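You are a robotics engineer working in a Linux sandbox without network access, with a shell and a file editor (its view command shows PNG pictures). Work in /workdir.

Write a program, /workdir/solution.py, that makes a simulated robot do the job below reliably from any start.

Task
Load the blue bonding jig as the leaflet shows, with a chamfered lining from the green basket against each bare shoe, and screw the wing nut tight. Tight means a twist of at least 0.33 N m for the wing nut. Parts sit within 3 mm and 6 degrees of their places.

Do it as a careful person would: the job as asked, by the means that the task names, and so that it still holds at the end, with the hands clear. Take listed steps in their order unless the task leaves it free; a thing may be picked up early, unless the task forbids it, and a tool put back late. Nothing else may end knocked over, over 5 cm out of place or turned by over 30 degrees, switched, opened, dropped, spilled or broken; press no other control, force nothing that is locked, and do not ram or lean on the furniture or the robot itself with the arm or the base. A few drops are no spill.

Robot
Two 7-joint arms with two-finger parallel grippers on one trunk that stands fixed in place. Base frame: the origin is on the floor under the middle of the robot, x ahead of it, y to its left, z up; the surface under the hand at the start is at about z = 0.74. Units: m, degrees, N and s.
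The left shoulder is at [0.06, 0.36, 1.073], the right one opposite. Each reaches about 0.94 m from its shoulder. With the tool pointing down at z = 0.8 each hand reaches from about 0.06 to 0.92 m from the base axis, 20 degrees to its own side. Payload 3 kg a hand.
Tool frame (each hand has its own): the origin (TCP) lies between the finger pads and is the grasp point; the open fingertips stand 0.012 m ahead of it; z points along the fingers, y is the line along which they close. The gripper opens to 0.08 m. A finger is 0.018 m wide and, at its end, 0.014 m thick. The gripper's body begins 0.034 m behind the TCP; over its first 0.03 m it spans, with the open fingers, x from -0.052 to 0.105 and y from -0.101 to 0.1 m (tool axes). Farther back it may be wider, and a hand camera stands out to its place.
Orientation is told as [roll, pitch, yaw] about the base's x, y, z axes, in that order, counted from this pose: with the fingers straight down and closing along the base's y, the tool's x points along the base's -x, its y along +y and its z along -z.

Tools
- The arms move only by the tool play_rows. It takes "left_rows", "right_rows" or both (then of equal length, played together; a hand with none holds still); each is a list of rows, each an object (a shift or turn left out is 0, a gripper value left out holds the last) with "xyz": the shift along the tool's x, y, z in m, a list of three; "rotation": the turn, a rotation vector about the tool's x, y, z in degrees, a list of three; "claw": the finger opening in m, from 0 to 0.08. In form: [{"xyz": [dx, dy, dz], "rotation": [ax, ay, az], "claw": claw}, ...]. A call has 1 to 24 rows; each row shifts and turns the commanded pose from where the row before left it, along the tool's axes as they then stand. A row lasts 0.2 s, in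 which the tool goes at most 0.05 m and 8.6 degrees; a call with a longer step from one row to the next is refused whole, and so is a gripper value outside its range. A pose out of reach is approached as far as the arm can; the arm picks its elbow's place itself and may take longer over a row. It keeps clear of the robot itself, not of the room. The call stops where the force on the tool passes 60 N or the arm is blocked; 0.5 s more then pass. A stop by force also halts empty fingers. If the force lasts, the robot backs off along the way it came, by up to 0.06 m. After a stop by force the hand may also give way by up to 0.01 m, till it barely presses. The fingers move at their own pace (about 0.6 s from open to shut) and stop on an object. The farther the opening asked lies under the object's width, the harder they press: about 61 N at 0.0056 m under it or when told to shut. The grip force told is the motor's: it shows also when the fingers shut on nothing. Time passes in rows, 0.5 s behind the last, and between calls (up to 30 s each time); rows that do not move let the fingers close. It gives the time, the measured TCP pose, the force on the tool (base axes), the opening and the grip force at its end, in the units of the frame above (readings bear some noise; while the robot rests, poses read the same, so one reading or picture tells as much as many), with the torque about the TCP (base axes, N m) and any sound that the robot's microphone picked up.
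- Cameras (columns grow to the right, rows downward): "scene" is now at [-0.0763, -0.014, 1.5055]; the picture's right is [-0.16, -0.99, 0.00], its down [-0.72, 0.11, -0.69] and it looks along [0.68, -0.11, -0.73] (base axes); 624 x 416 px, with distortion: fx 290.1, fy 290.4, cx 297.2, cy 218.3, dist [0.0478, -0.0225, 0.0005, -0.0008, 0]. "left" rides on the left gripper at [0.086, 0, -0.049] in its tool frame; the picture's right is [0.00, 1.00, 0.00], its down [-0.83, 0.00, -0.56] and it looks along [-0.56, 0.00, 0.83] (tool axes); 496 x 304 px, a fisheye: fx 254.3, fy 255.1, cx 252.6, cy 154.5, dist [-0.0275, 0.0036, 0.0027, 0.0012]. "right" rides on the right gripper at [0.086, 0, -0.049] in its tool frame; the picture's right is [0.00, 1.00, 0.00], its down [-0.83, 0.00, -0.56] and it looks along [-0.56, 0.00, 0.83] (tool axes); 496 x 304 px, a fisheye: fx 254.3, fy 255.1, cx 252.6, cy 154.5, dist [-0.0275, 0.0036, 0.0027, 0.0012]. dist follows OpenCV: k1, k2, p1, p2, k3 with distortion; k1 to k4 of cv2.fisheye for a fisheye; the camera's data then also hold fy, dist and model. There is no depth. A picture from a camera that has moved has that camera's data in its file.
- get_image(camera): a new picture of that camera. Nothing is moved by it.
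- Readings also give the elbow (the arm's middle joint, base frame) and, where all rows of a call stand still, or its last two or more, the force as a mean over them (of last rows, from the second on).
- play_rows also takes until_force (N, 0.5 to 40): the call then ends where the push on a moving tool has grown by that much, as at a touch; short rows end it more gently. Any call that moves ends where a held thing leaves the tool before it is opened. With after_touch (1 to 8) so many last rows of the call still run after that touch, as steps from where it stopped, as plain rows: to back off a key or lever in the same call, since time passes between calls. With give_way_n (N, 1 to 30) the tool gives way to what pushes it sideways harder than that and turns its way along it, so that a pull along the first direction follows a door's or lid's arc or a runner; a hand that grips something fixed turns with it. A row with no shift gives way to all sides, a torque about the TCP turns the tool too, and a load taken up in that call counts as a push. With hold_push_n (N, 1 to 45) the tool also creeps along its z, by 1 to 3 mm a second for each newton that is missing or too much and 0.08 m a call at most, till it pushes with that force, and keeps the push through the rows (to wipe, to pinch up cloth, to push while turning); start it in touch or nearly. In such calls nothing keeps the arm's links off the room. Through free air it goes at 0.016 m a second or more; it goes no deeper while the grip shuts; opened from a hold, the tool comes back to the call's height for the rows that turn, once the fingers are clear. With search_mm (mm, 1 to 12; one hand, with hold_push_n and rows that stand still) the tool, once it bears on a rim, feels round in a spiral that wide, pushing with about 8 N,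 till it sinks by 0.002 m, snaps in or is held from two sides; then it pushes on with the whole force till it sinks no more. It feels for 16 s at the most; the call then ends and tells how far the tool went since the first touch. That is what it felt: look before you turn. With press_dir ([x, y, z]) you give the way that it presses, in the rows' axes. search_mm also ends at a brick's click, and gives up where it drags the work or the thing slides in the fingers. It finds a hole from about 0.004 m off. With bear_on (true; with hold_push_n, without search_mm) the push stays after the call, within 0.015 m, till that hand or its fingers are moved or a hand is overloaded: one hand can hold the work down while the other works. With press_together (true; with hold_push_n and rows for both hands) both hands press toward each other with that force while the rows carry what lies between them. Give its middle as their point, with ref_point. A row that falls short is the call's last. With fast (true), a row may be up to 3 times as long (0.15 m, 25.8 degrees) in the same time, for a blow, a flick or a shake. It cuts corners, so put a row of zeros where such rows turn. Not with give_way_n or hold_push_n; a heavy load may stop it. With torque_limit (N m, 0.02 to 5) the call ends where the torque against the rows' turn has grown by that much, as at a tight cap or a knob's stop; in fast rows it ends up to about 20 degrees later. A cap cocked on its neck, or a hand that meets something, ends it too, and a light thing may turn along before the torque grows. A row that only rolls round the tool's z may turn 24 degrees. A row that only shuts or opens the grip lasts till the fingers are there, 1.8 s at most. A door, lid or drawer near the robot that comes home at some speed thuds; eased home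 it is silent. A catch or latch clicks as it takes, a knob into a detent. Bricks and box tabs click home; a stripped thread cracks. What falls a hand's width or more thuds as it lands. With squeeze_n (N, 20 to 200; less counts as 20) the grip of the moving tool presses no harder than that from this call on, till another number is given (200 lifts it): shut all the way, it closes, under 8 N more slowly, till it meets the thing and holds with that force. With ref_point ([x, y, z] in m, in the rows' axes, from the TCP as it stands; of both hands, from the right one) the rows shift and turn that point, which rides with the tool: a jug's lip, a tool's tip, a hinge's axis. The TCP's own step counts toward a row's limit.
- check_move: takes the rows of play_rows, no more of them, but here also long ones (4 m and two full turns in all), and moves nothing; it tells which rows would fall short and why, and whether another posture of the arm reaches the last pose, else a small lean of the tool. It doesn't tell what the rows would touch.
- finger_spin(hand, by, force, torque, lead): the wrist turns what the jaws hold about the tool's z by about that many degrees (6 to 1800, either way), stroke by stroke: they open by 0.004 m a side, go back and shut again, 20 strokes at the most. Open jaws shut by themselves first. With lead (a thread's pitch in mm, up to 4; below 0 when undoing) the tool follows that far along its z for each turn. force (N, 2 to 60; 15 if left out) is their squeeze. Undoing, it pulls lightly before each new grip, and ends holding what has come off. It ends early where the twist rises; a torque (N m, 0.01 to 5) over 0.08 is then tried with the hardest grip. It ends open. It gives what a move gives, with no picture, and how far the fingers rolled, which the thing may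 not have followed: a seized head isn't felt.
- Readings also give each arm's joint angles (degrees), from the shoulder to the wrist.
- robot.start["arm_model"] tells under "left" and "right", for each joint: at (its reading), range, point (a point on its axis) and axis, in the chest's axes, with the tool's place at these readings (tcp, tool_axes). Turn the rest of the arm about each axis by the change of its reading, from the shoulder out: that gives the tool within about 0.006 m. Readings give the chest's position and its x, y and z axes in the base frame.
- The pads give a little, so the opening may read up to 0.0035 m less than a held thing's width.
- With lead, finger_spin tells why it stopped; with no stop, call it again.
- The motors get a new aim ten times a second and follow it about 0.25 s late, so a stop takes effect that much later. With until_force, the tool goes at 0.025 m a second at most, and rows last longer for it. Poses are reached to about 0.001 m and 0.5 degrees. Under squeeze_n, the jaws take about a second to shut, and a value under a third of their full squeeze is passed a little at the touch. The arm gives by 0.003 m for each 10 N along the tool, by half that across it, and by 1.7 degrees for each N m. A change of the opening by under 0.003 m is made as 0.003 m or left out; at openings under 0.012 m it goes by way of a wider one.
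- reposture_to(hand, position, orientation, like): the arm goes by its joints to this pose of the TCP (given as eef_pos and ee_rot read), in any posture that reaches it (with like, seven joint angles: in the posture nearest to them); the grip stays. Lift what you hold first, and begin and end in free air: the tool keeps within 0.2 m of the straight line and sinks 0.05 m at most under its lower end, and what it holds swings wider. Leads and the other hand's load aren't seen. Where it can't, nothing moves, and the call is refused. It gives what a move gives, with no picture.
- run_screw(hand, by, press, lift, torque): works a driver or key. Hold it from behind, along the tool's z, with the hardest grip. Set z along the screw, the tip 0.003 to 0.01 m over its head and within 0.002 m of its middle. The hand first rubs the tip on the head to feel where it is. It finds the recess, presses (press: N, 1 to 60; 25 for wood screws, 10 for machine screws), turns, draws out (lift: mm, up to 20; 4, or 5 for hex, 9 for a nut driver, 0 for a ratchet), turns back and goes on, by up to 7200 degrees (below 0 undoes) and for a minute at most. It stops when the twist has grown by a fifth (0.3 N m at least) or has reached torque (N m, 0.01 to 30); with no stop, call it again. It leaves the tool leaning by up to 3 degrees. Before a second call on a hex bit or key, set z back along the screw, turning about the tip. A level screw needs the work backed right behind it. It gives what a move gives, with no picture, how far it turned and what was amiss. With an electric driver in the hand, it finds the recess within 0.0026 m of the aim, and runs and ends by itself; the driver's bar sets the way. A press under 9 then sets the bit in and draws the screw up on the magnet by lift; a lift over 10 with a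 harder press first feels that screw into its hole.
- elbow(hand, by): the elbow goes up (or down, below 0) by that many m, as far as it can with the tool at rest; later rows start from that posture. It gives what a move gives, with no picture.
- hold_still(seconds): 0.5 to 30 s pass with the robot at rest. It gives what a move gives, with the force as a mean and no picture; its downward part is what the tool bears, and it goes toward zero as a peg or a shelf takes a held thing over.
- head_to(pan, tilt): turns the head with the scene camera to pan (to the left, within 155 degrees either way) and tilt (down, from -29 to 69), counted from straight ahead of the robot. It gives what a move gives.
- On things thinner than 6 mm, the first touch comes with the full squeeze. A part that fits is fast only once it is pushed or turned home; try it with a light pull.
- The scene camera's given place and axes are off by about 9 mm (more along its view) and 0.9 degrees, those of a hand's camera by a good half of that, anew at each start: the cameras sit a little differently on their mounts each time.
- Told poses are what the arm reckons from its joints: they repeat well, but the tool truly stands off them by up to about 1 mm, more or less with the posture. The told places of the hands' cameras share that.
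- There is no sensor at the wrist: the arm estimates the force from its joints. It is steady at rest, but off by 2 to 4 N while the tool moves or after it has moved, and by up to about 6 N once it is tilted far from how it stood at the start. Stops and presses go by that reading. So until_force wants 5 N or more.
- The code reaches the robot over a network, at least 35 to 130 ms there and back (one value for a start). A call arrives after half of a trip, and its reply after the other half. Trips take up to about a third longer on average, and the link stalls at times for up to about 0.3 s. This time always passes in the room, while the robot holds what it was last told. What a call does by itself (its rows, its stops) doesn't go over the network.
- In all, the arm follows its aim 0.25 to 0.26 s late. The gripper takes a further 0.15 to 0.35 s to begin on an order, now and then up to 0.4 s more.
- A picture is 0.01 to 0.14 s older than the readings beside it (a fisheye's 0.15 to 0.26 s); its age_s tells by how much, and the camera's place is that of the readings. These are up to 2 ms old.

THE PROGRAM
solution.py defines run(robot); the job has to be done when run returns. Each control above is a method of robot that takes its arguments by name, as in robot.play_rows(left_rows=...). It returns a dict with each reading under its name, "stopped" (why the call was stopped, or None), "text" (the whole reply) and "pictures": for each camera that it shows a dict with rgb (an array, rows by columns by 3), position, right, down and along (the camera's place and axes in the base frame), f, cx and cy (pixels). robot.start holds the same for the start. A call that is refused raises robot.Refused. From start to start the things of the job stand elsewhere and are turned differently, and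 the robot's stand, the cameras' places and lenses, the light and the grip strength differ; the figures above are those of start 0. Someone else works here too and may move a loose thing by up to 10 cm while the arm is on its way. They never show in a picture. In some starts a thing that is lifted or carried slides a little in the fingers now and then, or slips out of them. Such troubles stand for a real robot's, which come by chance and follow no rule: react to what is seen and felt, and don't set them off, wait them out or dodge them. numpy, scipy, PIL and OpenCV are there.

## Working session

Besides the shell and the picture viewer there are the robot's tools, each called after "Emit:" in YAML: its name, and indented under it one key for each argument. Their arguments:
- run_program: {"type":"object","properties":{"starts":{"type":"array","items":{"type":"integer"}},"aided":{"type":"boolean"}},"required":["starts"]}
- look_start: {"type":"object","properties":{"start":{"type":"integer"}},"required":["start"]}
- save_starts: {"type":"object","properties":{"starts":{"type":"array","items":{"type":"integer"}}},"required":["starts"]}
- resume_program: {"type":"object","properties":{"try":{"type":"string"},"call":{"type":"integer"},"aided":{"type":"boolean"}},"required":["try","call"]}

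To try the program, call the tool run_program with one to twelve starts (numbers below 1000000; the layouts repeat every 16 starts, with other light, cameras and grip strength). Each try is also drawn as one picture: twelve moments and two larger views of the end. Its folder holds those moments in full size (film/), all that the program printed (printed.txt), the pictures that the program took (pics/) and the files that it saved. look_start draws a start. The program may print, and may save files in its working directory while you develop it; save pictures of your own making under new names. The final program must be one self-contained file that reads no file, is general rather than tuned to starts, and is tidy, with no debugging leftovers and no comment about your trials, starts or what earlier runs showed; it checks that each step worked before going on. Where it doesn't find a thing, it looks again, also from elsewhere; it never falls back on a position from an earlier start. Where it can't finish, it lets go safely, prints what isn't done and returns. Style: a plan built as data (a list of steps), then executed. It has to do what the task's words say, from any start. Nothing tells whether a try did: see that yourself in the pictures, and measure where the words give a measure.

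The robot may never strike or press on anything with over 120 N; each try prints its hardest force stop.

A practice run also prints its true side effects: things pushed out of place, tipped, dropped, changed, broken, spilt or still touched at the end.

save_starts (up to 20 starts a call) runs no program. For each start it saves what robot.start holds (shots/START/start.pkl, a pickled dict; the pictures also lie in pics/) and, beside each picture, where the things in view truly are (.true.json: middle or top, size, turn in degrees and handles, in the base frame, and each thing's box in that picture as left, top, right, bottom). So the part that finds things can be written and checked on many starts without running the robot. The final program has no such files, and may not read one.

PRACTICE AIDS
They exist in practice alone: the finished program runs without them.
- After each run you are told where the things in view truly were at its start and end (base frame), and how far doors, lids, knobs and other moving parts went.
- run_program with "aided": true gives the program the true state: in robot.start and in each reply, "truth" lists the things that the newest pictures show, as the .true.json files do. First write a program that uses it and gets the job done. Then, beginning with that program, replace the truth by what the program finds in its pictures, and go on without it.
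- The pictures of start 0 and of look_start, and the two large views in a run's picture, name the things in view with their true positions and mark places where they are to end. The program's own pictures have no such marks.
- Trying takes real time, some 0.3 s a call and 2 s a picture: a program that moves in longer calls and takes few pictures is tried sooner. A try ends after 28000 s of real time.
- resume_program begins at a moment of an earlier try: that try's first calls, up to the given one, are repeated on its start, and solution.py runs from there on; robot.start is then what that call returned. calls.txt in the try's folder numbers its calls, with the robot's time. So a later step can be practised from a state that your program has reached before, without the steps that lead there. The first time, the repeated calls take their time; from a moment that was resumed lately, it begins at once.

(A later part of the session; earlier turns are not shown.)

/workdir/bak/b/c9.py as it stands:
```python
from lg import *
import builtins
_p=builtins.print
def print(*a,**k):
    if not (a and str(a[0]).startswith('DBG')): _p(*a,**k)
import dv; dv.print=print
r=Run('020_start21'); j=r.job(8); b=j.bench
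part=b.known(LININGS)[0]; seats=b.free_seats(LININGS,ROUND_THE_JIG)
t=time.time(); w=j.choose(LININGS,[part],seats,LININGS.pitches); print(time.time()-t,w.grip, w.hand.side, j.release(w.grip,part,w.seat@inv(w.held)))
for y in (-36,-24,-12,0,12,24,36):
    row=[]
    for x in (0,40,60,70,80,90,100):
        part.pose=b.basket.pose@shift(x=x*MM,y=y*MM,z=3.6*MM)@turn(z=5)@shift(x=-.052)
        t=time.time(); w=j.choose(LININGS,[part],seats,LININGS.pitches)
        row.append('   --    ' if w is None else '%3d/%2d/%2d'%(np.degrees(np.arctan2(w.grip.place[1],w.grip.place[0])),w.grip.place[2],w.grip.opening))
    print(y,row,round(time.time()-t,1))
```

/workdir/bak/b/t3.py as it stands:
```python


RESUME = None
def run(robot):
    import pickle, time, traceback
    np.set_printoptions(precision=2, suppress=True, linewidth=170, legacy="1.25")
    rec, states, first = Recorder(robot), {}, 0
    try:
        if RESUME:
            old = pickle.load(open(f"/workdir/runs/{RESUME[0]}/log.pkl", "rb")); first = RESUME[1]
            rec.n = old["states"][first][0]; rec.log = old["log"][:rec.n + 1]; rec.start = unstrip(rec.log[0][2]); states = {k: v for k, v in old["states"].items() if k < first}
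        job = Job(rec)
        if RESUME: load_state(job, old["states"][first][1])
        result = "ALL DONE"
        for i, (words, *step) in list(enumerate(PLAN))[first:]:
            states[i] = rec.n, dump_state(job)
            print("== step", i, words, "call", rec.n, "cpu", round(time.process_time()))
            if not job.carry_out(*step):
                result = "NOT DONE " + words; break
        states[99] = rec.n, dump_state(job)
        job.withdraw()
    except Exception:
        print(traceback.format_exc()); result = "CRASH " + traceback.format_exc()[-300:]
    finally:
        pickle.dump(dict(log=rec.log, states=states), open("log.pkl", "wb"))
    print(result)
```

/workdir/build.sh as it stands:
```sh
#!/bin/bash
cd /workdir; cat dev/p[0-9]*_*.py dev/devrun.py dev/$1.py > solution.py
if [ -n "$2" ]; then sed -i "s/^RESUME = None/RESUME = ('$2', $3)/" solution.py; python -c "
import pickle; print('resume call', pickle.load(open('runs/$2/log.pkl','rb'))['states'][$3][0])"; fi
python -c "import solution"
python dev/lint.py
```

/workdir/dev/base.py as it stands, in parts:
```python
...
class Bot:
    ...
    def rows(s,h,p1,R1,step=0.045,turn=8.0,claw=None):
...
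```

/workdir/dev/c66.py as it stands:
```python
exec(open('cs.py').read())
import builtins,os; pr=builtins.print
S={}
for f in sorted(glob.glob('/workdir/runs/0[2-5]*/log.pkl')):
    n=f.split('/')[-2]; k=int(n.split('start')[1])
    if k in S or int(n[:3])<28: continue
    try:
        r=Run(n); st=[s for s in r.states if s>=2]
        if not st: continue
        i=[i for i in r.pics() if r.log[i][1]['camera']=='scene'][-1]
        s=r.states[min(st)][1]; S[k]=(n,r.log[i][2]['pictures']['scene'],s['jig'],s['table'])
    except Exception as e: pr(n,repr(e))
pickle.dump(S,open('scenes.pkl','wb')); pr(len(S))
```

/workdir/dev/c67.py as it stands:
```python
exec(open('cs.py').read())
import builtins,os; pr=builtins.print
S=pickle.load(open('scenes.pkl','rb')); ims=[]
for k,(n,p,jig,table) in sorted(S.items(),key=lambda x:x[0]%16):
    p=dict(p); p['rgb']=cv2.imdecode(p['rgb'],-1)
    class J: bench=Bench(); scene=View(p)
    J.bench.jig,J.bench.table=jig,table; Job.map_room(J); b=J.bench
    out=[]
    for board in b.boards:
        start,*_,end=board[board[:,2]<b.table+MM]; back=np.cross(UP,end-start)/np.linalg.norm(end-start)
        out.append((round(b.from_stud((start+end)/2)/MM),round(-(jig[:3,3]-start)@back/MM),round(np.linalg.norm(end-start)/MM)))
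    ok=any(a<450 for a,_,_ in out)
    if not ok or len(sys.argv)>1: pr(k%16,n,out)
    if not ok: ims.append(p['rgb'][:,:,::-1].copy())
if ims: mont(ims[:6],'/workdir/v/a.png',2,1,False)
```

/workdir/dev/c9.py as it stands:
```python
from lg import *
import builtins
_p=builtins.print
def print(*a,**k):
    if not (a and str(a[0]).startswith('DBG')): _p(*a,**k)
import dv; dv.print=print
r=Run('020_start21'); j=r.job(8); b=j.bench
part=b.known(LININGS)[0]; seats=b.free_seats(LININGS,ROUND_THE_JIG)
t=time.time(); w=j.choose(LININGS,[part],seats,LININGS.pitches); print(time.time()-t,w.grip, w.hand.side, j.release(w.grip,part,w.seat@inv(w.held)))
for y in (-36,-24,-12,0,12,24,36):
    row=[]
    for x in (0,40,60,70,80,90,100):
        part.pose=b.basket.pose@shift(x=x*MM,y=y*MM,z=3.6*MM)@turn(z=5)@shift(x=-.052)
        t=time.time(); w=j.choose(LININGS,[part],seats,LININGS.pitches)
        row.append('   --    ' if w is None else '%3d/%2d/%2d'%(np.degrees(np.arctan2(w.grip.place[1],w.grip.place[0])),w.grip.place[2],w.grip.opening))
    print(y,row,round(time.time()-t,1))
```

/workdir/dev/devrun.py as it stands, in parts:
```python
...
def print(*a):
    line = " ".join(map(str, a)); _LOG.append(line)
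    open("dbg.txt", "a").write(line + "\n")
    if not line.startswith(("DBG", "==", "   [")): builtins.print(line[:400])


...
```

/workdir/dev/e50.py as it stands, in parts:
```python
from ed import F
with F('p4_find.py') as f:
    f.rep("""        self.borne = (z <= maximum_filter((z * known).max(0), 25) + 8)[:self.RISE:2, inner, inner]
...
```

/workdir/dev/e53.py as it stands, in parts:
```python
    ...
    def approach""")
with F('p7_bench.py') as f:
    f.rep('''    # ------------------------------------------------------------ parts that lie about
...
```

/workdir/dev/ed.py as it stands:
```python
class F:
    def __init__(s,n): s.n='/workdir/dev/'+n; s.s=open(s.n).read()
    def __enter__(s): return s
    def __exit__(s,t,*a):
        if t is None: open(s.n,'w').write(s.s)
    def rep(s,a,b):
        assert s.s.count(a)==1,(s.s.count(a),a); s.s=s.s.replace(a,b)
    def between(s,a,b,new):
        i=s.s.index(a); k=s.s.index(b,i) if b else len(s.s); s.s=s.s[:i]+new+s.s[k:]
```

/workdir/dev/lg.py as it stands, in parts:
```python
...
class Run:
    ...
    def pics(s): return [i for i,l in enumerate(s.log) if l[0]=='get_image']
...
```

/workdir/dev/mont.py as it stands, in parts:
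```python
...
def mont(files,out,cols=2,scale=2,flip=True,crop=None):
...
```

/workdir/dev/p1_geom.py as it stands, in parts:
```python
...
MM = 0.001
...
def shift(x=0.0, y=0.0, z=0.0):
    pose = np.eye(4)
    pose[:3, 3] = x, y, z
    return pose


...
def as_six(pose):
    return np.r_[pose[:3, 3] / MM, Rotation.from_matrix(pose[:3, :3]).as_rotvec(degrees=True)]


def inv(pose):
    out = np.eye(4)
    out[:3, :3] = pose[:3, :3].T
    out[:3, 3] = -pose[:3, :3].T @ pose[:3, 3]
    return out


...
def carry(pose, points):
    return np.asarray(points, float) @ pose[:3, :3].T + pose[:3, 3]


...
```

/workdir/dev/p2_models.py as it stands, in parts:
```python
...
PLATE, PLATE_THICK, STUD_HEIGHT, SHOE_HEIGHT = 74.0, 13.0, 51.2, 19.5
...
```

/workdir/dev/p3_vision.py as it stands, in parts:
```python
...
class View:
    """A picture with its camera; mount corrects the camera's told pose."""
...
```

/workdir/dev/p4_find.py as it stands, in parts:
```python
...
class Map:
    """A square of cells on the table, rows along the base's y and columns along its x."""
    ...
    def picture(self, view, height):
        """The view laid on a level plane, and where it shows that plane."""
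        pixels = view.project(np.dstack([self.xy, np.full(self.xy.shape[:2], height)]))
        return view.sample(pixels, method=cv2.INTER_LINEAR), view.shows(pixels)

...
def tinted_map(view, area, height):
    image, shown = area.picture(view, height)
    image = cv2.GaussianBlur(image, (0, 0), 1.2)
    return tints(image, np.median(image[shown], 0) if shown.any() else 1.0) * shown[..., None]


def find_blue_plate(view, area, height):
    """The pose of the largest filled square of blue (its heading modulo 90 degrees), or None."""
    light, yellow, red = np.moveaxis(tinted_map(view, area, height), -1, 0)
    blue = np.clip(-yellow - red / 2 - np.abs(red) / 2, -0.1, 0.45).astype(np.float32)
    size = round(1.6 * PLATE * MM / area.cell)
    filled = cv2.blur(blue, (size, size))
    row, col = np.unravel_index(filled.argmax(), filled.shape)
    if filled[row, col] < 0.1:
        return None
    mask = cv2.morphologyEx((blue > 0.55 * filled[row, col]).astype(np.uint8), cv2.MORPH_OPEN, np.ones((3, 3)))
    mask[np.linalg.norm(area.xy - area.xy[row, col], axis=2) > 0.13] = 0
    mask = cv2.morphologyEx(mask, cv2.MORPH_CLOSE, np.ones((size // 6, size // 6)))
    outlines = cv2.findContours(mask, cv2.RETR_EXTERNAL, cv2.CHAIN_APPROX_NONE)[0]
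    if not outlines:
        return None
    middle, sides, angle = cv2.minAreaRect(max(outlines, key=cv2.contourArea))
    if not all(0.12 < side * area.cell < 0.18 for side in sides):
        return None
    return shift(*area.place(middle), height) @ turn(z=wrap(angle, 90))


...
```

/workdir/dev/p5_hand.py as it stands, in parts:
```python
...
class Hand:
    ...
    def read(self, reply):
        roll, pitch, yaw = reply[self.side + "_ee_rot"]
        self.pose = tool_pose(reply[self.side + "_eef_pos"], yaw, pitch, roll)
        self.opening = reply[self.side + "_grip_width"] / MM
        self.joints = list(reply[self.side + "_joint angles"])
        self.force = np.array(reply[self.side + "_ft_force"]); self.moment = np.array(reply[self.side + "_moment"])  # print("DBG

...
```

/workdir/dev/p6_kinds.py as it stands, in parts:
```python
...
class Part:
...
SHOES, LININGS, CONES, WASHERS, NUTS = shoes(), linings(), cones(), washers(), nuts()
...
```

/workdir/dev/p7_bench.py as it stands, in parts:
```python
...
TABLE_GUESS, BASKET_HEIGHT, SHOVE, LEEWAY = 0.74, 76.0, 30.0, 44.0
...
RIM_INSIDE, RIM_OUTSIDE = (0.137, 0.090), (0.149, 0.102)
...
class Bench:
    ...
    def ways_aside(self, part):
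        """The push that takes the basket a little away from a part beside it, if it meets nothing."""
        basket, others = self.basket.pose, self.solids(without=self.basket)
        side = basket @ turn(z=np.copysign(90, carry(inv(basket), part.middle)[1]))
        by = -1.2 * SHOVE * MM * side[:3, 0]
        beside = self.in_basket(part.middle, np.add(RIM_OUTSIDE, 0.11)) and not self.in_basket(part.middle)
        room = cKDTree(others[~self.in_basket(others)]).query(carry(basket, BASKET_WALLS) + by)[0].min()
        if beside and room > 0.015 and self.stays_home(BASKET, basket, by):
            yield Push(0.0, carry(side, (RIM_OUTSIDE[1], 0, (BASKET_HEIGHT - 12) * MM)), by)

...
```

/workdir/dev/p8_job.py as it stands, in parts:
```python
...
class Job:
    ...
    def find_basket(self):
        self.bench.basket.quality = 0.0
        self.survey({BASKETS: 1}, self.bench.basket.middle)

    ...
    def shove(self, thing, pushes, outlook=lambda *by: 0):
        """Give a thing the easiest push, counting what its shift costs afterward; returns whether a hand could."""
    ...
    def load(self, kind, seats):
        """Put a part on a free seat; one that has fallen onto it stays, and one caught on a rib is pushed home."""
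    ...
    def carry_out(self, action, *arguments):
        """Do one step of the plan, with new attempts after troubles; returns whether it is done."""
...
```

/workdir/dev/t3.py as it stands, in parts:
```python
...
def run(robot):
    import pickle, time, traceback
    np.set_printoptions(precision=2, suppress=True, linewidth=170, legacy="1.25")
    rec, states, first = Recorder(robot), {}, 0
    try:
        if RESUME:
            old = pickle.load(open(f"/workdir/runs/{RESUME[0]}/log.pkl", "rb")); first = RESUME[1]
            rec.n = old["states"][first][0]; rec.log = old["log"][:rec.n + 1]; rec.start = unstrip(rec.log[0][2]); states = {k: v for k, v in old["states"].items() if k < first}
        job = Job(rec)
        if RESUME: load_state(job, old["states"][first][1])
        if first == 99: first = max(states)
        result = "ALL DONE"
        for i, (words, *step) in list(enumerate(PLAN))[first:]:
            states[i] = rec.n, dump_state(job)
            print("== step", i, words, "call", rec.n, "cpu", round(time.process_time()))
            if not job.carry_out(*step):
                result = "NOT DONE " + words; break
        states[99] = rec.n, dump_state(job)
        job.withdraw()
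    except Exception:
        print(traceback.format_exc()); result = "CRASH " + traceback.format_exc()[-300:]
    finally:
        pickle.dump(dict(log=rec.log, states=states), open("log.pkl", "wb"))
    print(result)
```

View /workdir/v/a.png

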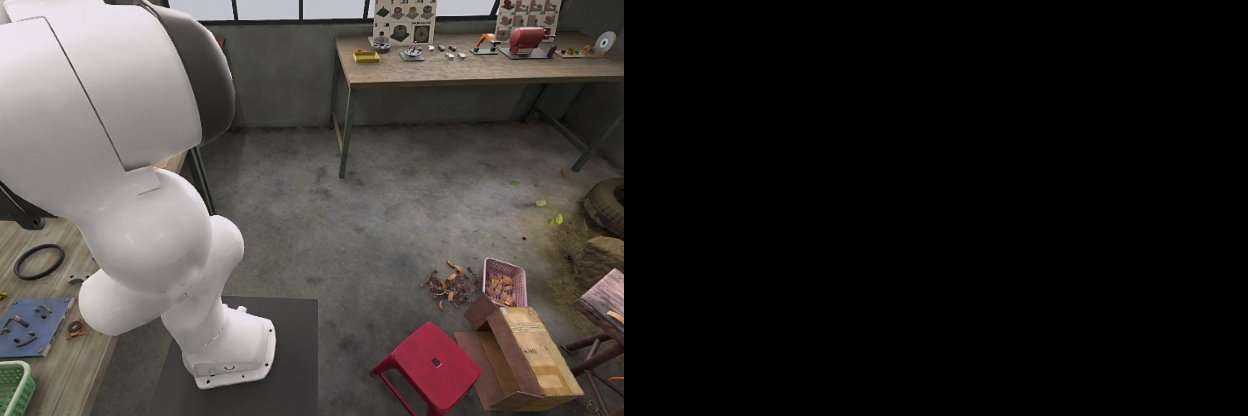

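```bash
cd /workdir/dev; export OMP_NUM_THREADS=1 OPENBLAS_NUM_THREADS=1; cat > c68.py <<'E'
exec(open('cs.py').read())
import builtins,os; pr=builtins.print
r=Run('046_start73'); ids=[i for i in r.pics() if r.log[i][1]['camera']=='scene']; pr(ids); ims=[]
for i in ids[:2]:
    view=r.view(i); area=Map((0.6, 0), 0.7, 0.003); height=TABLE_GUESS + PLATE_THICK * MM
    light, yellow, red = np.moveaxis(tinted_map(view, area, height), -1, 0)
    blue = np.clip(-yellow - red / 2 - np.abs(red) / 2, -0.1, 0.45).astype(np.float32)
    size = round(1.6 * PLATE * MM / area.cell)
    filled = cv2.blur(blue, (size, size))
    row, col = np.unravel_index(filled.argmax(), filled.shape); pr(filled.max(),area.xy[row,col])
    mask = cv2.morphologyEx((blue > 0.55 * filled[row, col]).astype(np.uint8), cv2.MORPH_OPEN, np.ones((3, 3)))
    mask[np.linalg.norm(area.xy - area.xy[row, col], axis=2) > 0.13] = 0
    mask = cv2.morphologyEx(mask, cv2.MORPH_CLOSE, np.ones((size // 6, size // 6)))
    outlines = cv2.findContours(mask, cv2.RETR_EXTERNAL, cv2.CHAIN_APPROX_NONE)[0]
    pr(cv2.minAreaRect(max(outlines, key=cv2.contourArea)))
    ims+=[view.rgb.astype(np.uint8)[:,:,::-1].copy(), cv2.resize(np.dstack([(blue+0.1)*460,mask*120,(blue+0.1)*460]).astype(np.uint8),(624,416))]
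mont(ims,'/workdir/v/a.png',2,1,False)
E
python c68.py
```

```text
[3, 5, 7, 9, 11]
0.3418496 [ 1.3  -0.34]
((454.5, 122.0), (38.0, 23.0), 90.0)
0.32190564 [ 1.3  -0.35]
((455.0, 118.0), (38.0, 22.0), 90.0)
```

View /workdir/v/a.png

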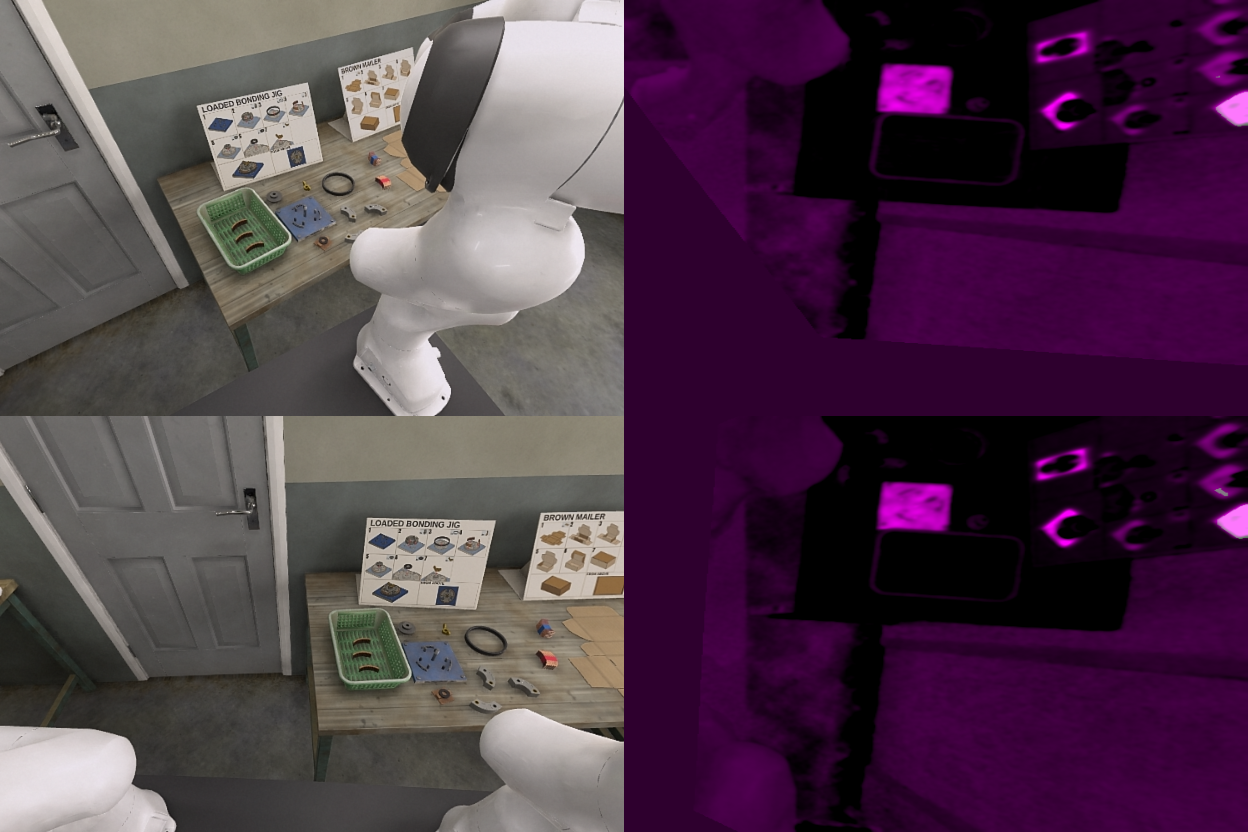

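```bash
cd /workdir/dev; export OMP_NUM_THREADS=1 OPENBLAS_NUM_THREADS=1; sed -i "s/=='scene'\]\[-1\]/=='scene'][0]/" c66.py; python c66.py; python - <<'E'
from ed import F
with F('p4_find.py') as f:
    f.rep('''    """The pose of the largest filled square of blue (its heading modulo 90 degrees), or None."""''','''    """The pose of the bluest square within a metre of the robot (its heading modulo 90 degrees), or None."""''')
    f.rep('''    filled = cv2.blur(blue, (size, size))
''','''    filled = cv2.blur(blue, (size, size)) * (np.linalg.norm(area.xy, axis=2) < 1)
''')
E
cat > c68.py <<'E'
exec(open('cs.py').read())
import builtins,os; pr=builtins.print
S=pickle.load(open('scenes.pkl','rb')); ims=[]; rows=[]
for k,(n,p,jig,table) in sorted(S.items(),key=lambda x:x[0]%16):
    p=dict(p); p['rgb']=cv2.imdecode(p['rgb'],-1)
    view=View(p); area=Map((0.6, 0), 0.7, 0.003); height=TABLE_GUESS + PLATE_THICK * MM
    light, yellow, red = np.moveaxis(tinted_map(view, area, height), -1, 0)
    blue = np.clip(-yellow - red / 2 - np.abs(red) / 2, -0.1, 0.45).astype(np.float32)
    size = round(1.6 * PLATE * MM / area.cell)
    filled = cv2.blur(blue, (size, size))* (np.linalg.norm(area.xy, axis=2) < 1)
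    d=np.linalg.norm(area.xy-jig[:2,3],axis=2); a=filled[d<0.05].max(); o=filled*(d>0.14); row,col=np.unravel_index(o.argmax(),o.shape); w=area.xy[row,col]
    row, col = np.unravel_index(filled.argmax(), filled.shape)
    mask = cv2.morphologyEx((blue > 0.55 * filled[row, col]).astype(np.uint8), cv2.MORPH_OPEN, np.ones((3, 3)))
    mask[np.linalg.norm(area.xy - area.xy[row, col], axis=2) > 0.13] = 0
    mask = cv2.morphologyEx(mask, cv2.MORPH_CLOSE, np.ones((size // 6, size // 6)))
    outlines = cv2.findContours(mask, cv2.RETR_EXTERNAL, cv2.CHAIN_APPROX_NONE)[0]
    sides=cv2.minAreaRect(max(outlines, key=cv2.contourArea))[1]
    f=find_blue_plate(view,area,height)
    rows.append((a-o.max(),f"L{k%16} {n} {a:.2f} {o.max():.2f} at {np.linalg.norm(w):.2f} jig {np.linalg.norm(jig[:2,3]):.2f} sides {np.array(sides).round()*3} err {None if f is None else round(np.linalg.norm((f-jig)[:2,3])/MM)}",min(sides)*3,max(sides)*3,np.linalg.norm(jig[:2,3])))
for r in sorted(rows)[:10]: pr(r[1])
pr(min(r[2] for r in rows),max(r[3] for r in rows),max(r[4] for r in rows))
E
python c68.py; python c67.py
```

```text
56
L3 028_start35 0.29 0.20 at 0.59 jig 0.50 sides [147. 153.] err 13
L6 028_start38 0.30 0.21 at 0.57 jig 0.66 sides [150. 156.] err 12
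L0 030_start48 0.30 0.20 at 0.61 jig 0.66 sides [153. 159.] err 5
L1 039_start49 0.29 0.16 at 0.63 jig 0.71 sides [156. 150.] err 30
L4 028_start36 0.42 0.28 at 0.41 jig 0.48 sides [156. 153.] err 15
L10 046_start74 0.37 0.23 at 0.64 jig 0.66 sides [156. 159.] err 14
L10 030_start42 0.33 0.19 at 0.72 jig 0.66 sides [156. 159.] err 10
L2 043_start66 0.32 0.18 at 0.60 jig 0.52 sides [159. 156.] err 32
L11 046_start75 0.35 0.20 at 0.71 jig 0.58 sides [153. 153.] err 28
L0 050_start80 0.34 0.19 at 0.64 jig 0.66 sides [156. 159.] err 14
146.37110137939453 166.17863845825195 0.7085221869309898
```

```bash
cd /workdir/dev; cat > c69.py <<'E'
exec(open('cs.py').read())
S=pickle.load(open('scenes.pkl','rb')); ims=[]
for k in (35,36,38):
    n,p,jig,table=S[k]
    p=dict(p); p['rgb']=cv2.imdecode(p['rgb'],-1)
    view=View(p); area=Map((0.6, 0), 0.7, 0.003); height=TABLE_GUESS + PLATE_THICK * MM
    light, yellow, red = np.moveaxis(tinted_map(view, area, height), -1, 0)
    blue = np.clip(-yellow - red / 2 - np.abs(red) / 2, -0.1, 0.45).astype(np.float32)
    ims+=[(area.picture(view,height)[0][:,:,::-1].astype(np.uint8).copy(),np.dstack([(blue+0.1)*460]*3).astype(np.uint8))]
mont([i[0] for i in ims]+[i[1] for i in ims],'/workdir/v/a.png',3,1,False)
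E
python c69.py
```

```text
(no output)
```

View /workdir/v/a.png

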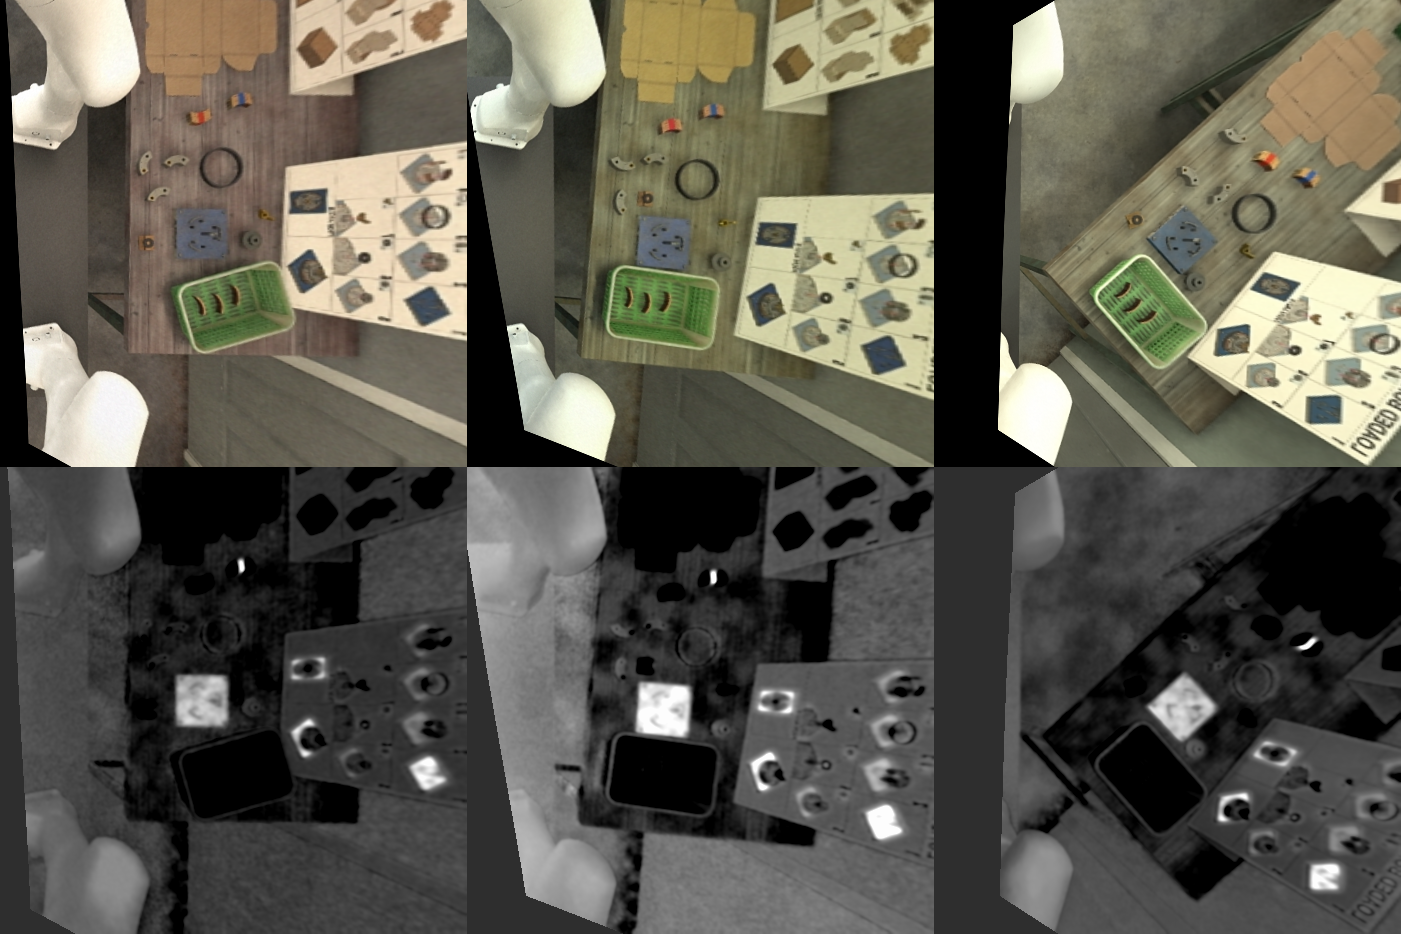

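```bash
cd /workdir/dev; export OMP_NUM_THREADS=1 OPENBLAS_NUM_THREADS=1; python - <<'E'
from ed import F
with F('p4_find.py') as f:
    f.rep('''    filled = cv2.blur(blue, (size, size)) * (np.linalg.norm(area.xy, axis=2) < 1)
    row, col = np.unravel_index(filled.argmax(), filled.shape)
''','''    filled = cv2.blur(blue, (size, size))
    contrast = (filled - cv2.blur(blue, (2 * size, 2 * size))) * (np.linalg.norm(area.xy, axis=2) < 1)
    row, col = np.unravel_index(contrast.argmax(), filled.shape)
''')
with F('c68.py') as f:
    f.rep("filled = cv2.blur(blue, (size, size))*","filled = (cv2.blur(blue, (size, size))-cv2.blur(blue,(2*size,2*size)))*")
E
python c68.py; python c67.py
```

```text
L0 030_start48 0.20 0.10 at 0.60 jig 0.66 sides [159. 162.] err 5
L3 028_start35 0.19 0.09 at 0.58 jig 0.50 sides [153. 156.] err 13
L2 043_start66 0.20 0.09 at 0.59 jig 0.52 sides [165. 162.] err 32
L6 028_start38 0.19 0.07 at 0.54 jig 0.66 sides [153. 159.] err 12
L8 046_start72 0.19 0.06 at 0.77 jig 0.62 sides [159. 165.] err 10
L10 039_start58 0.20 0.08 at 0.88 jig 0.66 sides [159. 159.] err 6
L12 030_start44 0.19 0.06 at 0.96 jig 0.66 sides [153. 159.] err 27
L8 030_start40 0.20 0.07 at 0.75 jig 0.62 sides [165. 165.] err 21
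L10 030_start42 0.21 0.08 at 0.97 jig 0.66 sides [162. 162.] err 10
L14 030_start46 0.20 0.07 at 0.79 jig 0.49 sides [156. 162.] err 4
149.92718124389648 174.28993606567383 0.7085221869309898
```

```bash
cd /workdir/dev; python - <<'E'
s=open('t3.py').read()
s=s.replace('''            if not job.carry_out(*step):''','''            if i == 2:
                b = job.bench; home = b.basket.pose
                ok = job.shove(b.basket, b.ways_aside(Part(CONES, shift(*(0.75 * b.jig + 0.25 * home)[:3, 3])))); job.find_basket()
                print("BASKET", ok, as_six(inv(home) @ b.basket.pose))
            if not job.carry_out(*step):''')
open('t14.py','w').write(s)
E
cd ..; ./build.sh t14
```

```text
unused {'WING'}
```

Emit:
run_program:
  starts: [73,72,75,81]

```text
start 73: the program ran to its end; ended at 544 s after 298 calls; force stops 0; side effects: none; picture: runs/051_start73/film.png
truly, at the start (base frame, m): clamp ring middle [0.625, -0.583, 0.745], turned 74.0 degrees; spreader cone middle [0.666, -0.337, 0.751], turned -5.0 degrees; chamfered lining middle [0.487, -0.189, 0.751], turned 0.0 degrees; bare clutch shoe middle [0.377, -0.491, 0.748], turned 173.0 degrees; chamfered lining middle [0.541, -0.173, 0.751], turned 7.0 degrees; bare clutch shoe middle [0.474, -0.529, 0.748], turned -84.0 degrees; chamfered lining middle [0.596, -0.177, 0.751], turned 14.0 degrees; bare clutch shoe middle [0.447, -0.622, 0.748], turned -43.0 degrees; thick washer middle [0.41, -0.39, 0.752], turned 112.0 degrees; wing nut middle [0.662, -0.467, 0.749], turned -176.0 degrees; washer rest middle [0.41, -0.39, 0.744], turned -68.0 degrees; red-taped bundle middle [0.548, -0.737, 0.748], turned -97.0 degrees; green basket middle [0.543, -0.178, 0.776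], turned 6.0 degrees; brown mailer left inner wall middle [0.515, -0.844, 0.739], turned to 0.0 degrees (shut 90.0, open 0.0); brown mailer left wall top middle [0.518, -0.875, 0.739], turned to 0.0 degrees (shut 90.0, open 0.0); blue-taped bundle middle [0.672, -0.784, 0.757], turned -95.0 degrees
truly, at the end (base frame, m): clamp ring middle [0.53, -0.389, 0.759], turned 95.0 degrees; spreader cone middle [0.529, -0.389, 0.772], turned -16.0 degrees; chamfered lining middle [0.483, -0.392, 0.762], turned -176.0 degrees; bare clutch shoe middle [0.497, -0.391, 0.762], turned -175.0 degrees; chamfered lining middle [0.549, -0.346, 0.762], turned 65.0 degrees; bare clutch shoe middle [0.548, -0.415, 0.762], turned -55.0 degrees; chamfered lining middle [0.557, -0.428, 0.762], turned -55.0 degrees; bare clutch shoe middle [0.544, -0.359, 0.762], turned 65.0 degrees; thick washer middle [0.529, -0.389, 0.787], turned 26.0 degrees; wing nut middle [0.53, -0.389, 0.8], turned -50.0 degrees; red-taped bundle middle [0.548, -0.737, 0.748], turned -97.0 degrees; brown mailer left inner wall middle [0.515, -0.844, 0.739], turned to 0.0 degrees (shut 90.0, open 0.0); washer rest middle [0.41, -0.39, 0.744], turned -68.0 degrees; brown mailer left front ear middle [0.435, -0.919, 0.739], turned to -0.0 degrees (shut 90.0, open 0.0)
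truly, parts that move: brown mailer left inner wall turns from 90 (shut) to 0 (open) degrees: 0 at the start, 0 to 0 on the way, 0 at the end; brown mailer left wall top turns from 90 (shut) to 0 (open) degrees: 0 at the start, 0 to 0 on the way, 0 at the end; brown mailer left front ear turns from 90 (shut) to 0 (open) degrees: -0 at the start, -0 to -0 on the way, -0 at the end; brown mailer left outer wall turns from 90 (shut) to 0 (open) degrees: 0 at the start, 0 to 0 on the way, 0 at the end; brown mailer left back ear turns from 90 (shut) to 0 (open) degrees: 0 at the start, 0 to 0 on the way, 0 at the end; brown mailer left lid wing turns from 90 (shut) to 0 (open) degrees: 0 at the start, 0 to 0 on the way, 0 at the end
BASKET True [ 3.7  36.84 -0.09  0.    0.   -7.37]
Trouble: the right arm was held up: stopped in row 5 (right hand): the held thing left the tool; the commanded pose is now the measured one.
ALL DONE

start 72: the program ran to its end; ended at 524 s after 289 calls; force stops 0; side effects: none; picture: runs/051_start72/film.png
truly, at the start (base frame, m): clamp ring middle [0.798, -0.065, 0.75], turned 128.0 degrees; spreader cone middle [0.657, 0.085, 0.756], turned 135.0 degrees; chamfered lining middle [0.435, 0.091, 0.756], turned 40.0 degrees; bare clutch shoe middle [0.592, -0.189, 0.753], turned 94.0 degrees; chamfered lining middle [0.466, 0.137, 0.756], turned 47.0 degrees; bare clutch shoe middle [0.781, -0.218, 0.753], turned -46.0 degrees; chamfered lining middle [0.512, 0.169, 0.756], turned 54.0 degrees; bare clutch shoe middle [0.669, -0.246, 0.753], turned -101.0 degrees; thick washer middle [0.516, -0.065, 0.757], turned 131.0 degrees; wing nut middle [0.731, 0.041, 0.755], turned 124.0 degrees; washer rest middle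 [0.516, -0.065, 0.749], turned -49.0 degrees; leaflet middle [0.8, 0.264, 0.876], turned -38.0 degrees; green basket middle [0.471, 0.135, 0.781], turned 46.0 degrees
truly, at the end (base frame, m): clamp ring middle [0.622, -0.034, 0.764], turned 111.0 degrees; spreader cone middle [0.623, -0.034, 0.777], turned 133.0 degrees; chamfered lining middle [0.588, -0.066, 0.767], turned -137.0 degrees; bare clutch shoe middle [0.615, -0.002, 0.767], turned 104.0 degrees; chamfered lining middle [0.611, 0.013, 0.767], turned 104.0 degrees; bare clutch shoe middle [0.653, -0.043, 0.767], turned -16.0 degrees; chamfered lining middle [0.668, -0.047, 0.767], turned -14.0 degrees; bare clutch shoe middle [0.599, -0.056, 0.767], turned -137.0 degrees; thick washer middle [0.623, -0.034, 0.792], turned 128.0 degrees; wing nut middle [0.622, -0.034, 0.806], turned 173.0 degrees; door lever middle [0.59, 0.765, 1.024], turned to -0.0 degrees (shut 0.0, open 40.0); door middle [0.391, 0.974, 1.002], turned to 0.0 degrees (shut 0.0, open 100.0)
truly, parts that move: door lever turns from 0 (shut) to 40 (open) degrees: -0 at the start, -0 to -0 on the way, -0 at the end; door turns from 0 (shut) to 100 (open) degrees: 0 at the start, 0 to 0 on the way, 0 at the end; brown mailer left inner wall turns from 90 (shut) to 0 (open) degrees: 0 at the start, 0 to 0 on the way, 0 at the end; brown mailer left wall top turns from 90 (shut) to 0 (open) degrees: 0 at the start, 0 to 0 on the way, 0 at the end; brown mailer left outer wall turns from 90 (shut) to 0 (open) degrees: 0 at the start, 0 to 0 on the way, 0 at the end; brown mailer left back ear turns from 90 (shut) to 0 (open) degrees: 0 at the start, 0 to 0 on the way, 0 at the end
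BASKET True [ 1.42 34.4  -0.01 -0.    0.   -0.94]
ALL DONE

start 75: the program ran to its end; ended at 533 s after 288 calls; force stops 0; side effects: none; picture: runs/051_start75/film.png
truly, at the start (base frame, m): clamp ring middle [0.775, -0.111, 0.738], turned 28.0 degrees; spreader cone middle [0.656, 0.119, 0.744], turned -133.0 degrees; chamfered lining middle [0.382, 0.129, 0.744], turned 30.0 degrees; bare clutch shoe middle [0.594, -0.13, 0.741], turned 67.0 degrees; chamfered lining middle [0.42, 0.17, 0.744], turned 37.0 degrees; bare clutch shoe middle [0.667, -0.199, 0.741], turned 37.0 degrees; chamfered lining middle [0.471, 0.194, 0.744], turned 44.0 degrees; bare clutch shoe middle [0.689, -0.339, 0.741], turned -129.0 degrees; thick washer middle [0.444, -0.034, 0.745], turned 160.0 degrees; wing nut middle [0.664, -0.065, 0.742], turned 30.0 degrees; green basket middle [0.425, 0.167, 0.769], turned 36.0 degrees; washer rest middle [0.444, -0.034, 0.737], turned -20.0 degrees; red-taped bundle middle [0.793, -0.265, 0.741], turned 117.0 degrees; leaflet middle [0.858, 0.169, 0.864], turned -50.0 degrees; brown mailer left inner wall middle [0.823, -0.369, 0.732], turned to 0.0 degrees (shut 90.0, open 0.0)
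truly, at the end (base frame, m): clamp ring middle [0.583, 0.017, 0.752], turned 51.0 degrees; spreader cone middle [0.582, 0.018, 0.765], turned -64.0 degrees; chamfered lining middle [0.627, 0.0, 0.755], turned -20.0 degrees; bare clutch shoe middle [0.578, 0.05, 0.755], turned 99.0 degrees; chamfered lining middle [0.575, 0.065, 0.755], turned 99.0 degrees; bare clutch shoe middle [0.613, 0.005, 0.755], turned -22.0 degrees; chamfered lining middle [0.546, -0.012, 0.755], turned -140.0 degrees; bare clutch shoe middle [0.557, -0.003, 0.755], turned -142.0 degrees; thick washer middle [0.583, 0.018, 0.78], turned 106.0 degrees; wing nut middle [0.582, 0.017, 0.793], turned 76.0 degrees; door lever middle [0.622, 0.816, 1.012], turned to -0.0 degrees (shut 0.0, open 40.0); door middle [0.442, 1.042, 0.99], turned to 0.0 degrees (shut 0.0, open 100.0)
truly, parts that move: brown mailer left inner wall turns from 90 (shut) to 0 (open) degrees: 0 at the start, 0 to 0 on the way, 0 at the end; door lever turns from 0 (shut) to 40 (open) degrees: -0 at the start, -0 to -0 on the way, -0 at the end; door turns from 0 (shut) to 100 (open) degrees: 0 at the start, 0 to 0 on the way, 0 at the end; brown mailer left wall top turns from 90 (shut) to 0 (open) degrees: 0 at the start, 0 to 0 on the way, 0 at the end; brown mailer left front ear turns from 90 (shut) to 0 (open) degrees: -0 at the start, -0 to -0 on the way, -0 at the end; brown mailer left outer wall turns from 90 (shut) to 0 (open) degrees: 0 at the start, 0 to 0 on the way, 0 at the end; brown mailer left back ear turns from 90 (shut) to 0 (open) degrees: 0 at the start, 0 to 0 on the way, 0 at the end
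BASKET True [-2.31 -3.38 -0.76 -0.   -0.   -2.37]
ALL DONE

start 81: the program ran to its end; ended at 647 s after 339 calls; force stops 0; side effects: none; picture: runs/051_start81/film.png
truly, at the start (base frame, m): clamp ring middle [0.876, -0.027, 0.75], turned 146.0 degrees; spreader cone middle [0.736, 0.161, 0.756], turned 49.0 degrees; chamfered lining middle [0.49, 0.114, 0.756], turned 47.0 degrees; bare clutch shoe middle [0.7, -0.133, 0.753], turned -176.0 degrees; chamfered lining middle [0.515, 0.164, 0.756], turned 54.0 degrees; bare clutch shoe middle [0.832, -0.17, 0.753], turned -55.0 degrees; chamfered lining middle [0.556, 0.202, 0.756], turned 61.0 degrees; bare clutch shoe middle [0.746, -0.231, 0.753], turned -103.0 degrees; thick washer middle [0.6, -0.028, 0.757], turned 144.0 degrees; wing nut middle [0.797, 0.123, 0.755], turned -39.0 degrees; green basket middle [0.52, 0.163, 0.781], turned 53.0 degrees; washer rest middle [0.6, -0.028, 0.749], turned -36.0 degrees; leaflet middle [0.862, 0.307, 0.876], turned -27.0 degrees
truly, at the end (base frame, m): clamp ring middle [0.707, 0.049, 0.764], turned 100.0 degrees; spreader cone middle [0.707, 0.049, 0.777], turned 41.0 degrees; chamfered lining middle [0.677, 0.012, 0.767], turned -128.0 degrees; bare clutch shoe middle [0.695, 0.078, 0.767], turned 111.0 degrees; chamfered lining middle [0.688, 0.093, 0.767], turned 111.0 degrees; bare clutch shoe middle [0.738, 0.044, 0.767], turned -9.0 degrees; chamfered lining middle [0.753, 0.041, 0.767], turned -8.0 degrees; bare clutch shoe middle [0.687, 0.024, 0.767], turned -128.0 degrees; thick washer middle [0.706, 0.048, 0.792], turned -105.0 degrees; wing nut middle [0.707, 0.049, 0.805], turned -97.0 degrees; door lever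 middle [0.563, 0.835, 1.024], turned to -0.0 degrees (shut 0.0, open 40.0); door middle [0.337, 1.015, 1.002], turned to 0.0 degrees (shut 0.0, open 100.0)
truly, parts that move: door lever turns from 0 (shut) to 40 (open) degrees: -0 at the start, -0 to -0 on the way, -0 at the end; door turns from 0 (shut) to 100 (open) degrees: 0 at the start, 0 to 0 on the way, 0 at the end; brown mailer left inner wall turns from 90 (shut) to 0 (open) degrees: 0 at the start, 0 to 0 on the way, 0 at the end; brown mailer left wall top turns from 90 (shut) to 0 (open) degrees: 0 at the start, 0 to 0 on the way, 0 at the end; brown mailer left front ear turns from 90 (shut) to 0 (open) degrees: -0 at the start, -0 to -0 on the way, -0 at the end; brown mailer left outer wall turns from 90 (shut) to 0 (open) degrees: 0 at the start, 0 to 0 on the way, 0 at the end; brown mailer left back ear turns from 90 (shut) to 0 (open) degrees: 0 at the start, 0 to 0 on the way, 0 at the end
BASKET True [-2.27 36.08 -0.37 -0.    0.    1.82]
ALL DONE
```

```bash
cd /workdir; for s in 73 72 75 81; do grep -A4 "shove basket" runs/051_start$s/dbg.txt | cut -c1-190; done; grep -B8 -A8 "Trouble" runs/051_start73/dbg.txt | cut -c1-170; cd dev; cat > c70.py <<'E'
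exec(open('cs.py').read())
import builtins; pr=builtins.print
r=Run('051_start75'); n=r.states[2][0]; b=r.job(2).bench
for i in range(n,n+12):
    l=r.log[i]
    if l[0]=='play_rows':
        side='left' if 'left_rows' in l[1] else 'right'
        pr(i,side,len(l[1][side+'_rows']),(carry(inv(b.basket.pose),np.array(l[2][side+'_eef_pos']))/MM).round(1),l[2][side+'_ft_force'],l[2][side+'_grip_width'],l[2]['stopped'])
    else: pr(i,l[0])
E
python c70.py
```

```text
DBG shove basket right False [-5.7  35.55  0.  ] [0. 0.] [ 563.66 -291.75  814.1 ] (69.1137770041936, array([ 0., -0.,  0.]))
DBG shoved [ 0.67  0.06 -0.2 ] [ 1.4 -1.4  0.8] 0.0
   [24] picture
DBG survey [ 0.54 -0.14  0.74] [('shoe', 1.59), ('shoe', 1.56), ('shoe', 1.36), ('clamp ring', 1.85), ('spreader cone', 1.46), ('washer', 2.03), ('wing nut', 1.59)]
BASKET True [ 3.7  36.84 -0.09  0.    0.   -7.37]
DBG shove basket right False [-25.8   25.11   0.  ] [0. 0.] [557.01  50.99 819.08] (90.77165947426494, array([ 0., -0.,  0.]))
DBG shoved [ 1.25 -0.49 -0.48] [2. 0. 0.] 0.0
   [24] picture
DBG survey [0.45 0.16 0.74] [('shoe', 1.7), ('shoe', 1.51), ('shoe', 1.79), ('clamp ring', 1.89), ('spreader cone', 1.5), ('washer', 2.02), ('wing nut', 1.84)]
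BASKET True [ 1.42 34.4  -0.01 -0.    0.   -0.94]
DBG shove basket right False [-22.51  28.1    0.  ] [0. 0.] [497.46  80.12 807.79] (98.69951906981915, array([-0., -0., -0.]))
   [21] stopped: stopped in row 12 (right hand): the force on the tool changed by as much as was asked; the commanded pose now lies on the row's line, as far along as the tool got
   [25] picture
DBG survey [0.42 0.17 0.73] [('shoe', 1.79), ('shoe', 1.59), ('shoe', 1.48), ('clamp ring', 1.84), ('spreader cone', 1.39), ('wing nut', 1.69), ('washer', 2.08)]
BASKET True [-2.31 -3.38 -0.76 -0.   -0.   -2.37]
DBG shove basket right False [-28.92  21.44  -0.  ] [0. 0.] [615.69  91.41 818.88] (98.43889471809477, array([ 0., -0.,  0.]))
DBG shoved [-0.07 -0.14 -0.38] [ 2.5 -1.1  2.5] 0.0
   [78] picture
DBG survey [0.49 0.18 0.74] [('shoe', 1.67), ('shoe', 1.52), ('shoe', 1.67), ('clamp ring', 1.96), ('washer', 2.12), ('spreader cone', 1.35)]
BASKET True [-2.27 36.08 -0.37 -0.    0.    1.82]
DBG choose right [30.3  0.  10.5] 80.0 lean 0 0 0 0
   [26] picture
DBG again shoe 1.55 [-0.38 -0.18  0.43 -0.   -0.    0.08]
   [28] picture
DBG close 0.9 557 [-0.24  0.15 -0.66 -0.   -0.   -0.1 ]
DBG grasp off [-1.13 -0.21 -0.37 -0.    0.    0.36] 0.0
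DBG width 76.39999999999999
   [34] stopped: stopped in row 5 (right hand): the held thing left the tool; the commanded pose is now the measured one
Trouble: the right arm was held up: stopped in row 5 (right hand): the held thing left the tool; the commanded pose is now the measured one.
   [39] picture
   [41] picture
   [43] picture
DBG fallen 1.62 [ 445. -621.  749.] 0; 1.30 [ 442. -627.  748.] 168; 1.07 [ 442. -624.  749.] 179;
DBG choose right [30.3  0.  10.5] 80.0 lean 0 0 0 0
   [45] picture
DBG again shoe 1.57 [-0.15 -0.28 -0.37  0.    0.   -0.52]
   [47] picture
19 get_image
20 right 13 [  -0.2 -116.8  101.1] [-0.3, -0.8, -0.2] 0.0 None
21 right 15 [   0.8 -116.3   87.3] [0.5, -0.3, 1.1] 0.0 stopped in row 12 (right hand): the force on the tool changed by as much as was asked; the commanded pose now lies on the row's line, as far along as the tool got
22 right 7 [   0.1 -116.9  142.7] [-0.4, 1.0, -1.0] 0.0 None
23 right 1 [   0.1 -116.7  142.6] [-0.5, 1.0, -0.9] 0.08 None
24 right 10 [  8.6  -3.3 195.4] [0.2, -0.2, -2.3] 0.08 None
25 get_image
26 right 11 [ -57.  -340.3   76.2] [-0.2, 1.2, 0.4] 0.08 None
27 get_image
28 right 4 [ -57.6 -341.    35.7] [-0.9, 0.5, 0.5] 0.08 None
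29 get_image
30 right 2 [ -57.6 -341.    33.8] [-0.9, 1.1, 1.0] 0.08 None
```

```bash
cd /workdir/dev; python - <<'E'
from ed import F
with F('p7_bench.py') as f:
    f.rep('by = -1.2 * SHOVE * MM * side[:3, 0]','by = -(LEEWAY - 4) * MM * side[:3, 0]')
    f.rep('carry(side, (RIM_OUTSIDE[1], 0, (BASKET_HEIGHT - 12) * MM))','carry(side, (RIM_OUTSIDE[1] + 0.021, 0, (BASKET_HEIGHT - 12) * MM))')
E
cd ..; ./build.sh t11
```

```text
unused {'WING'}
```

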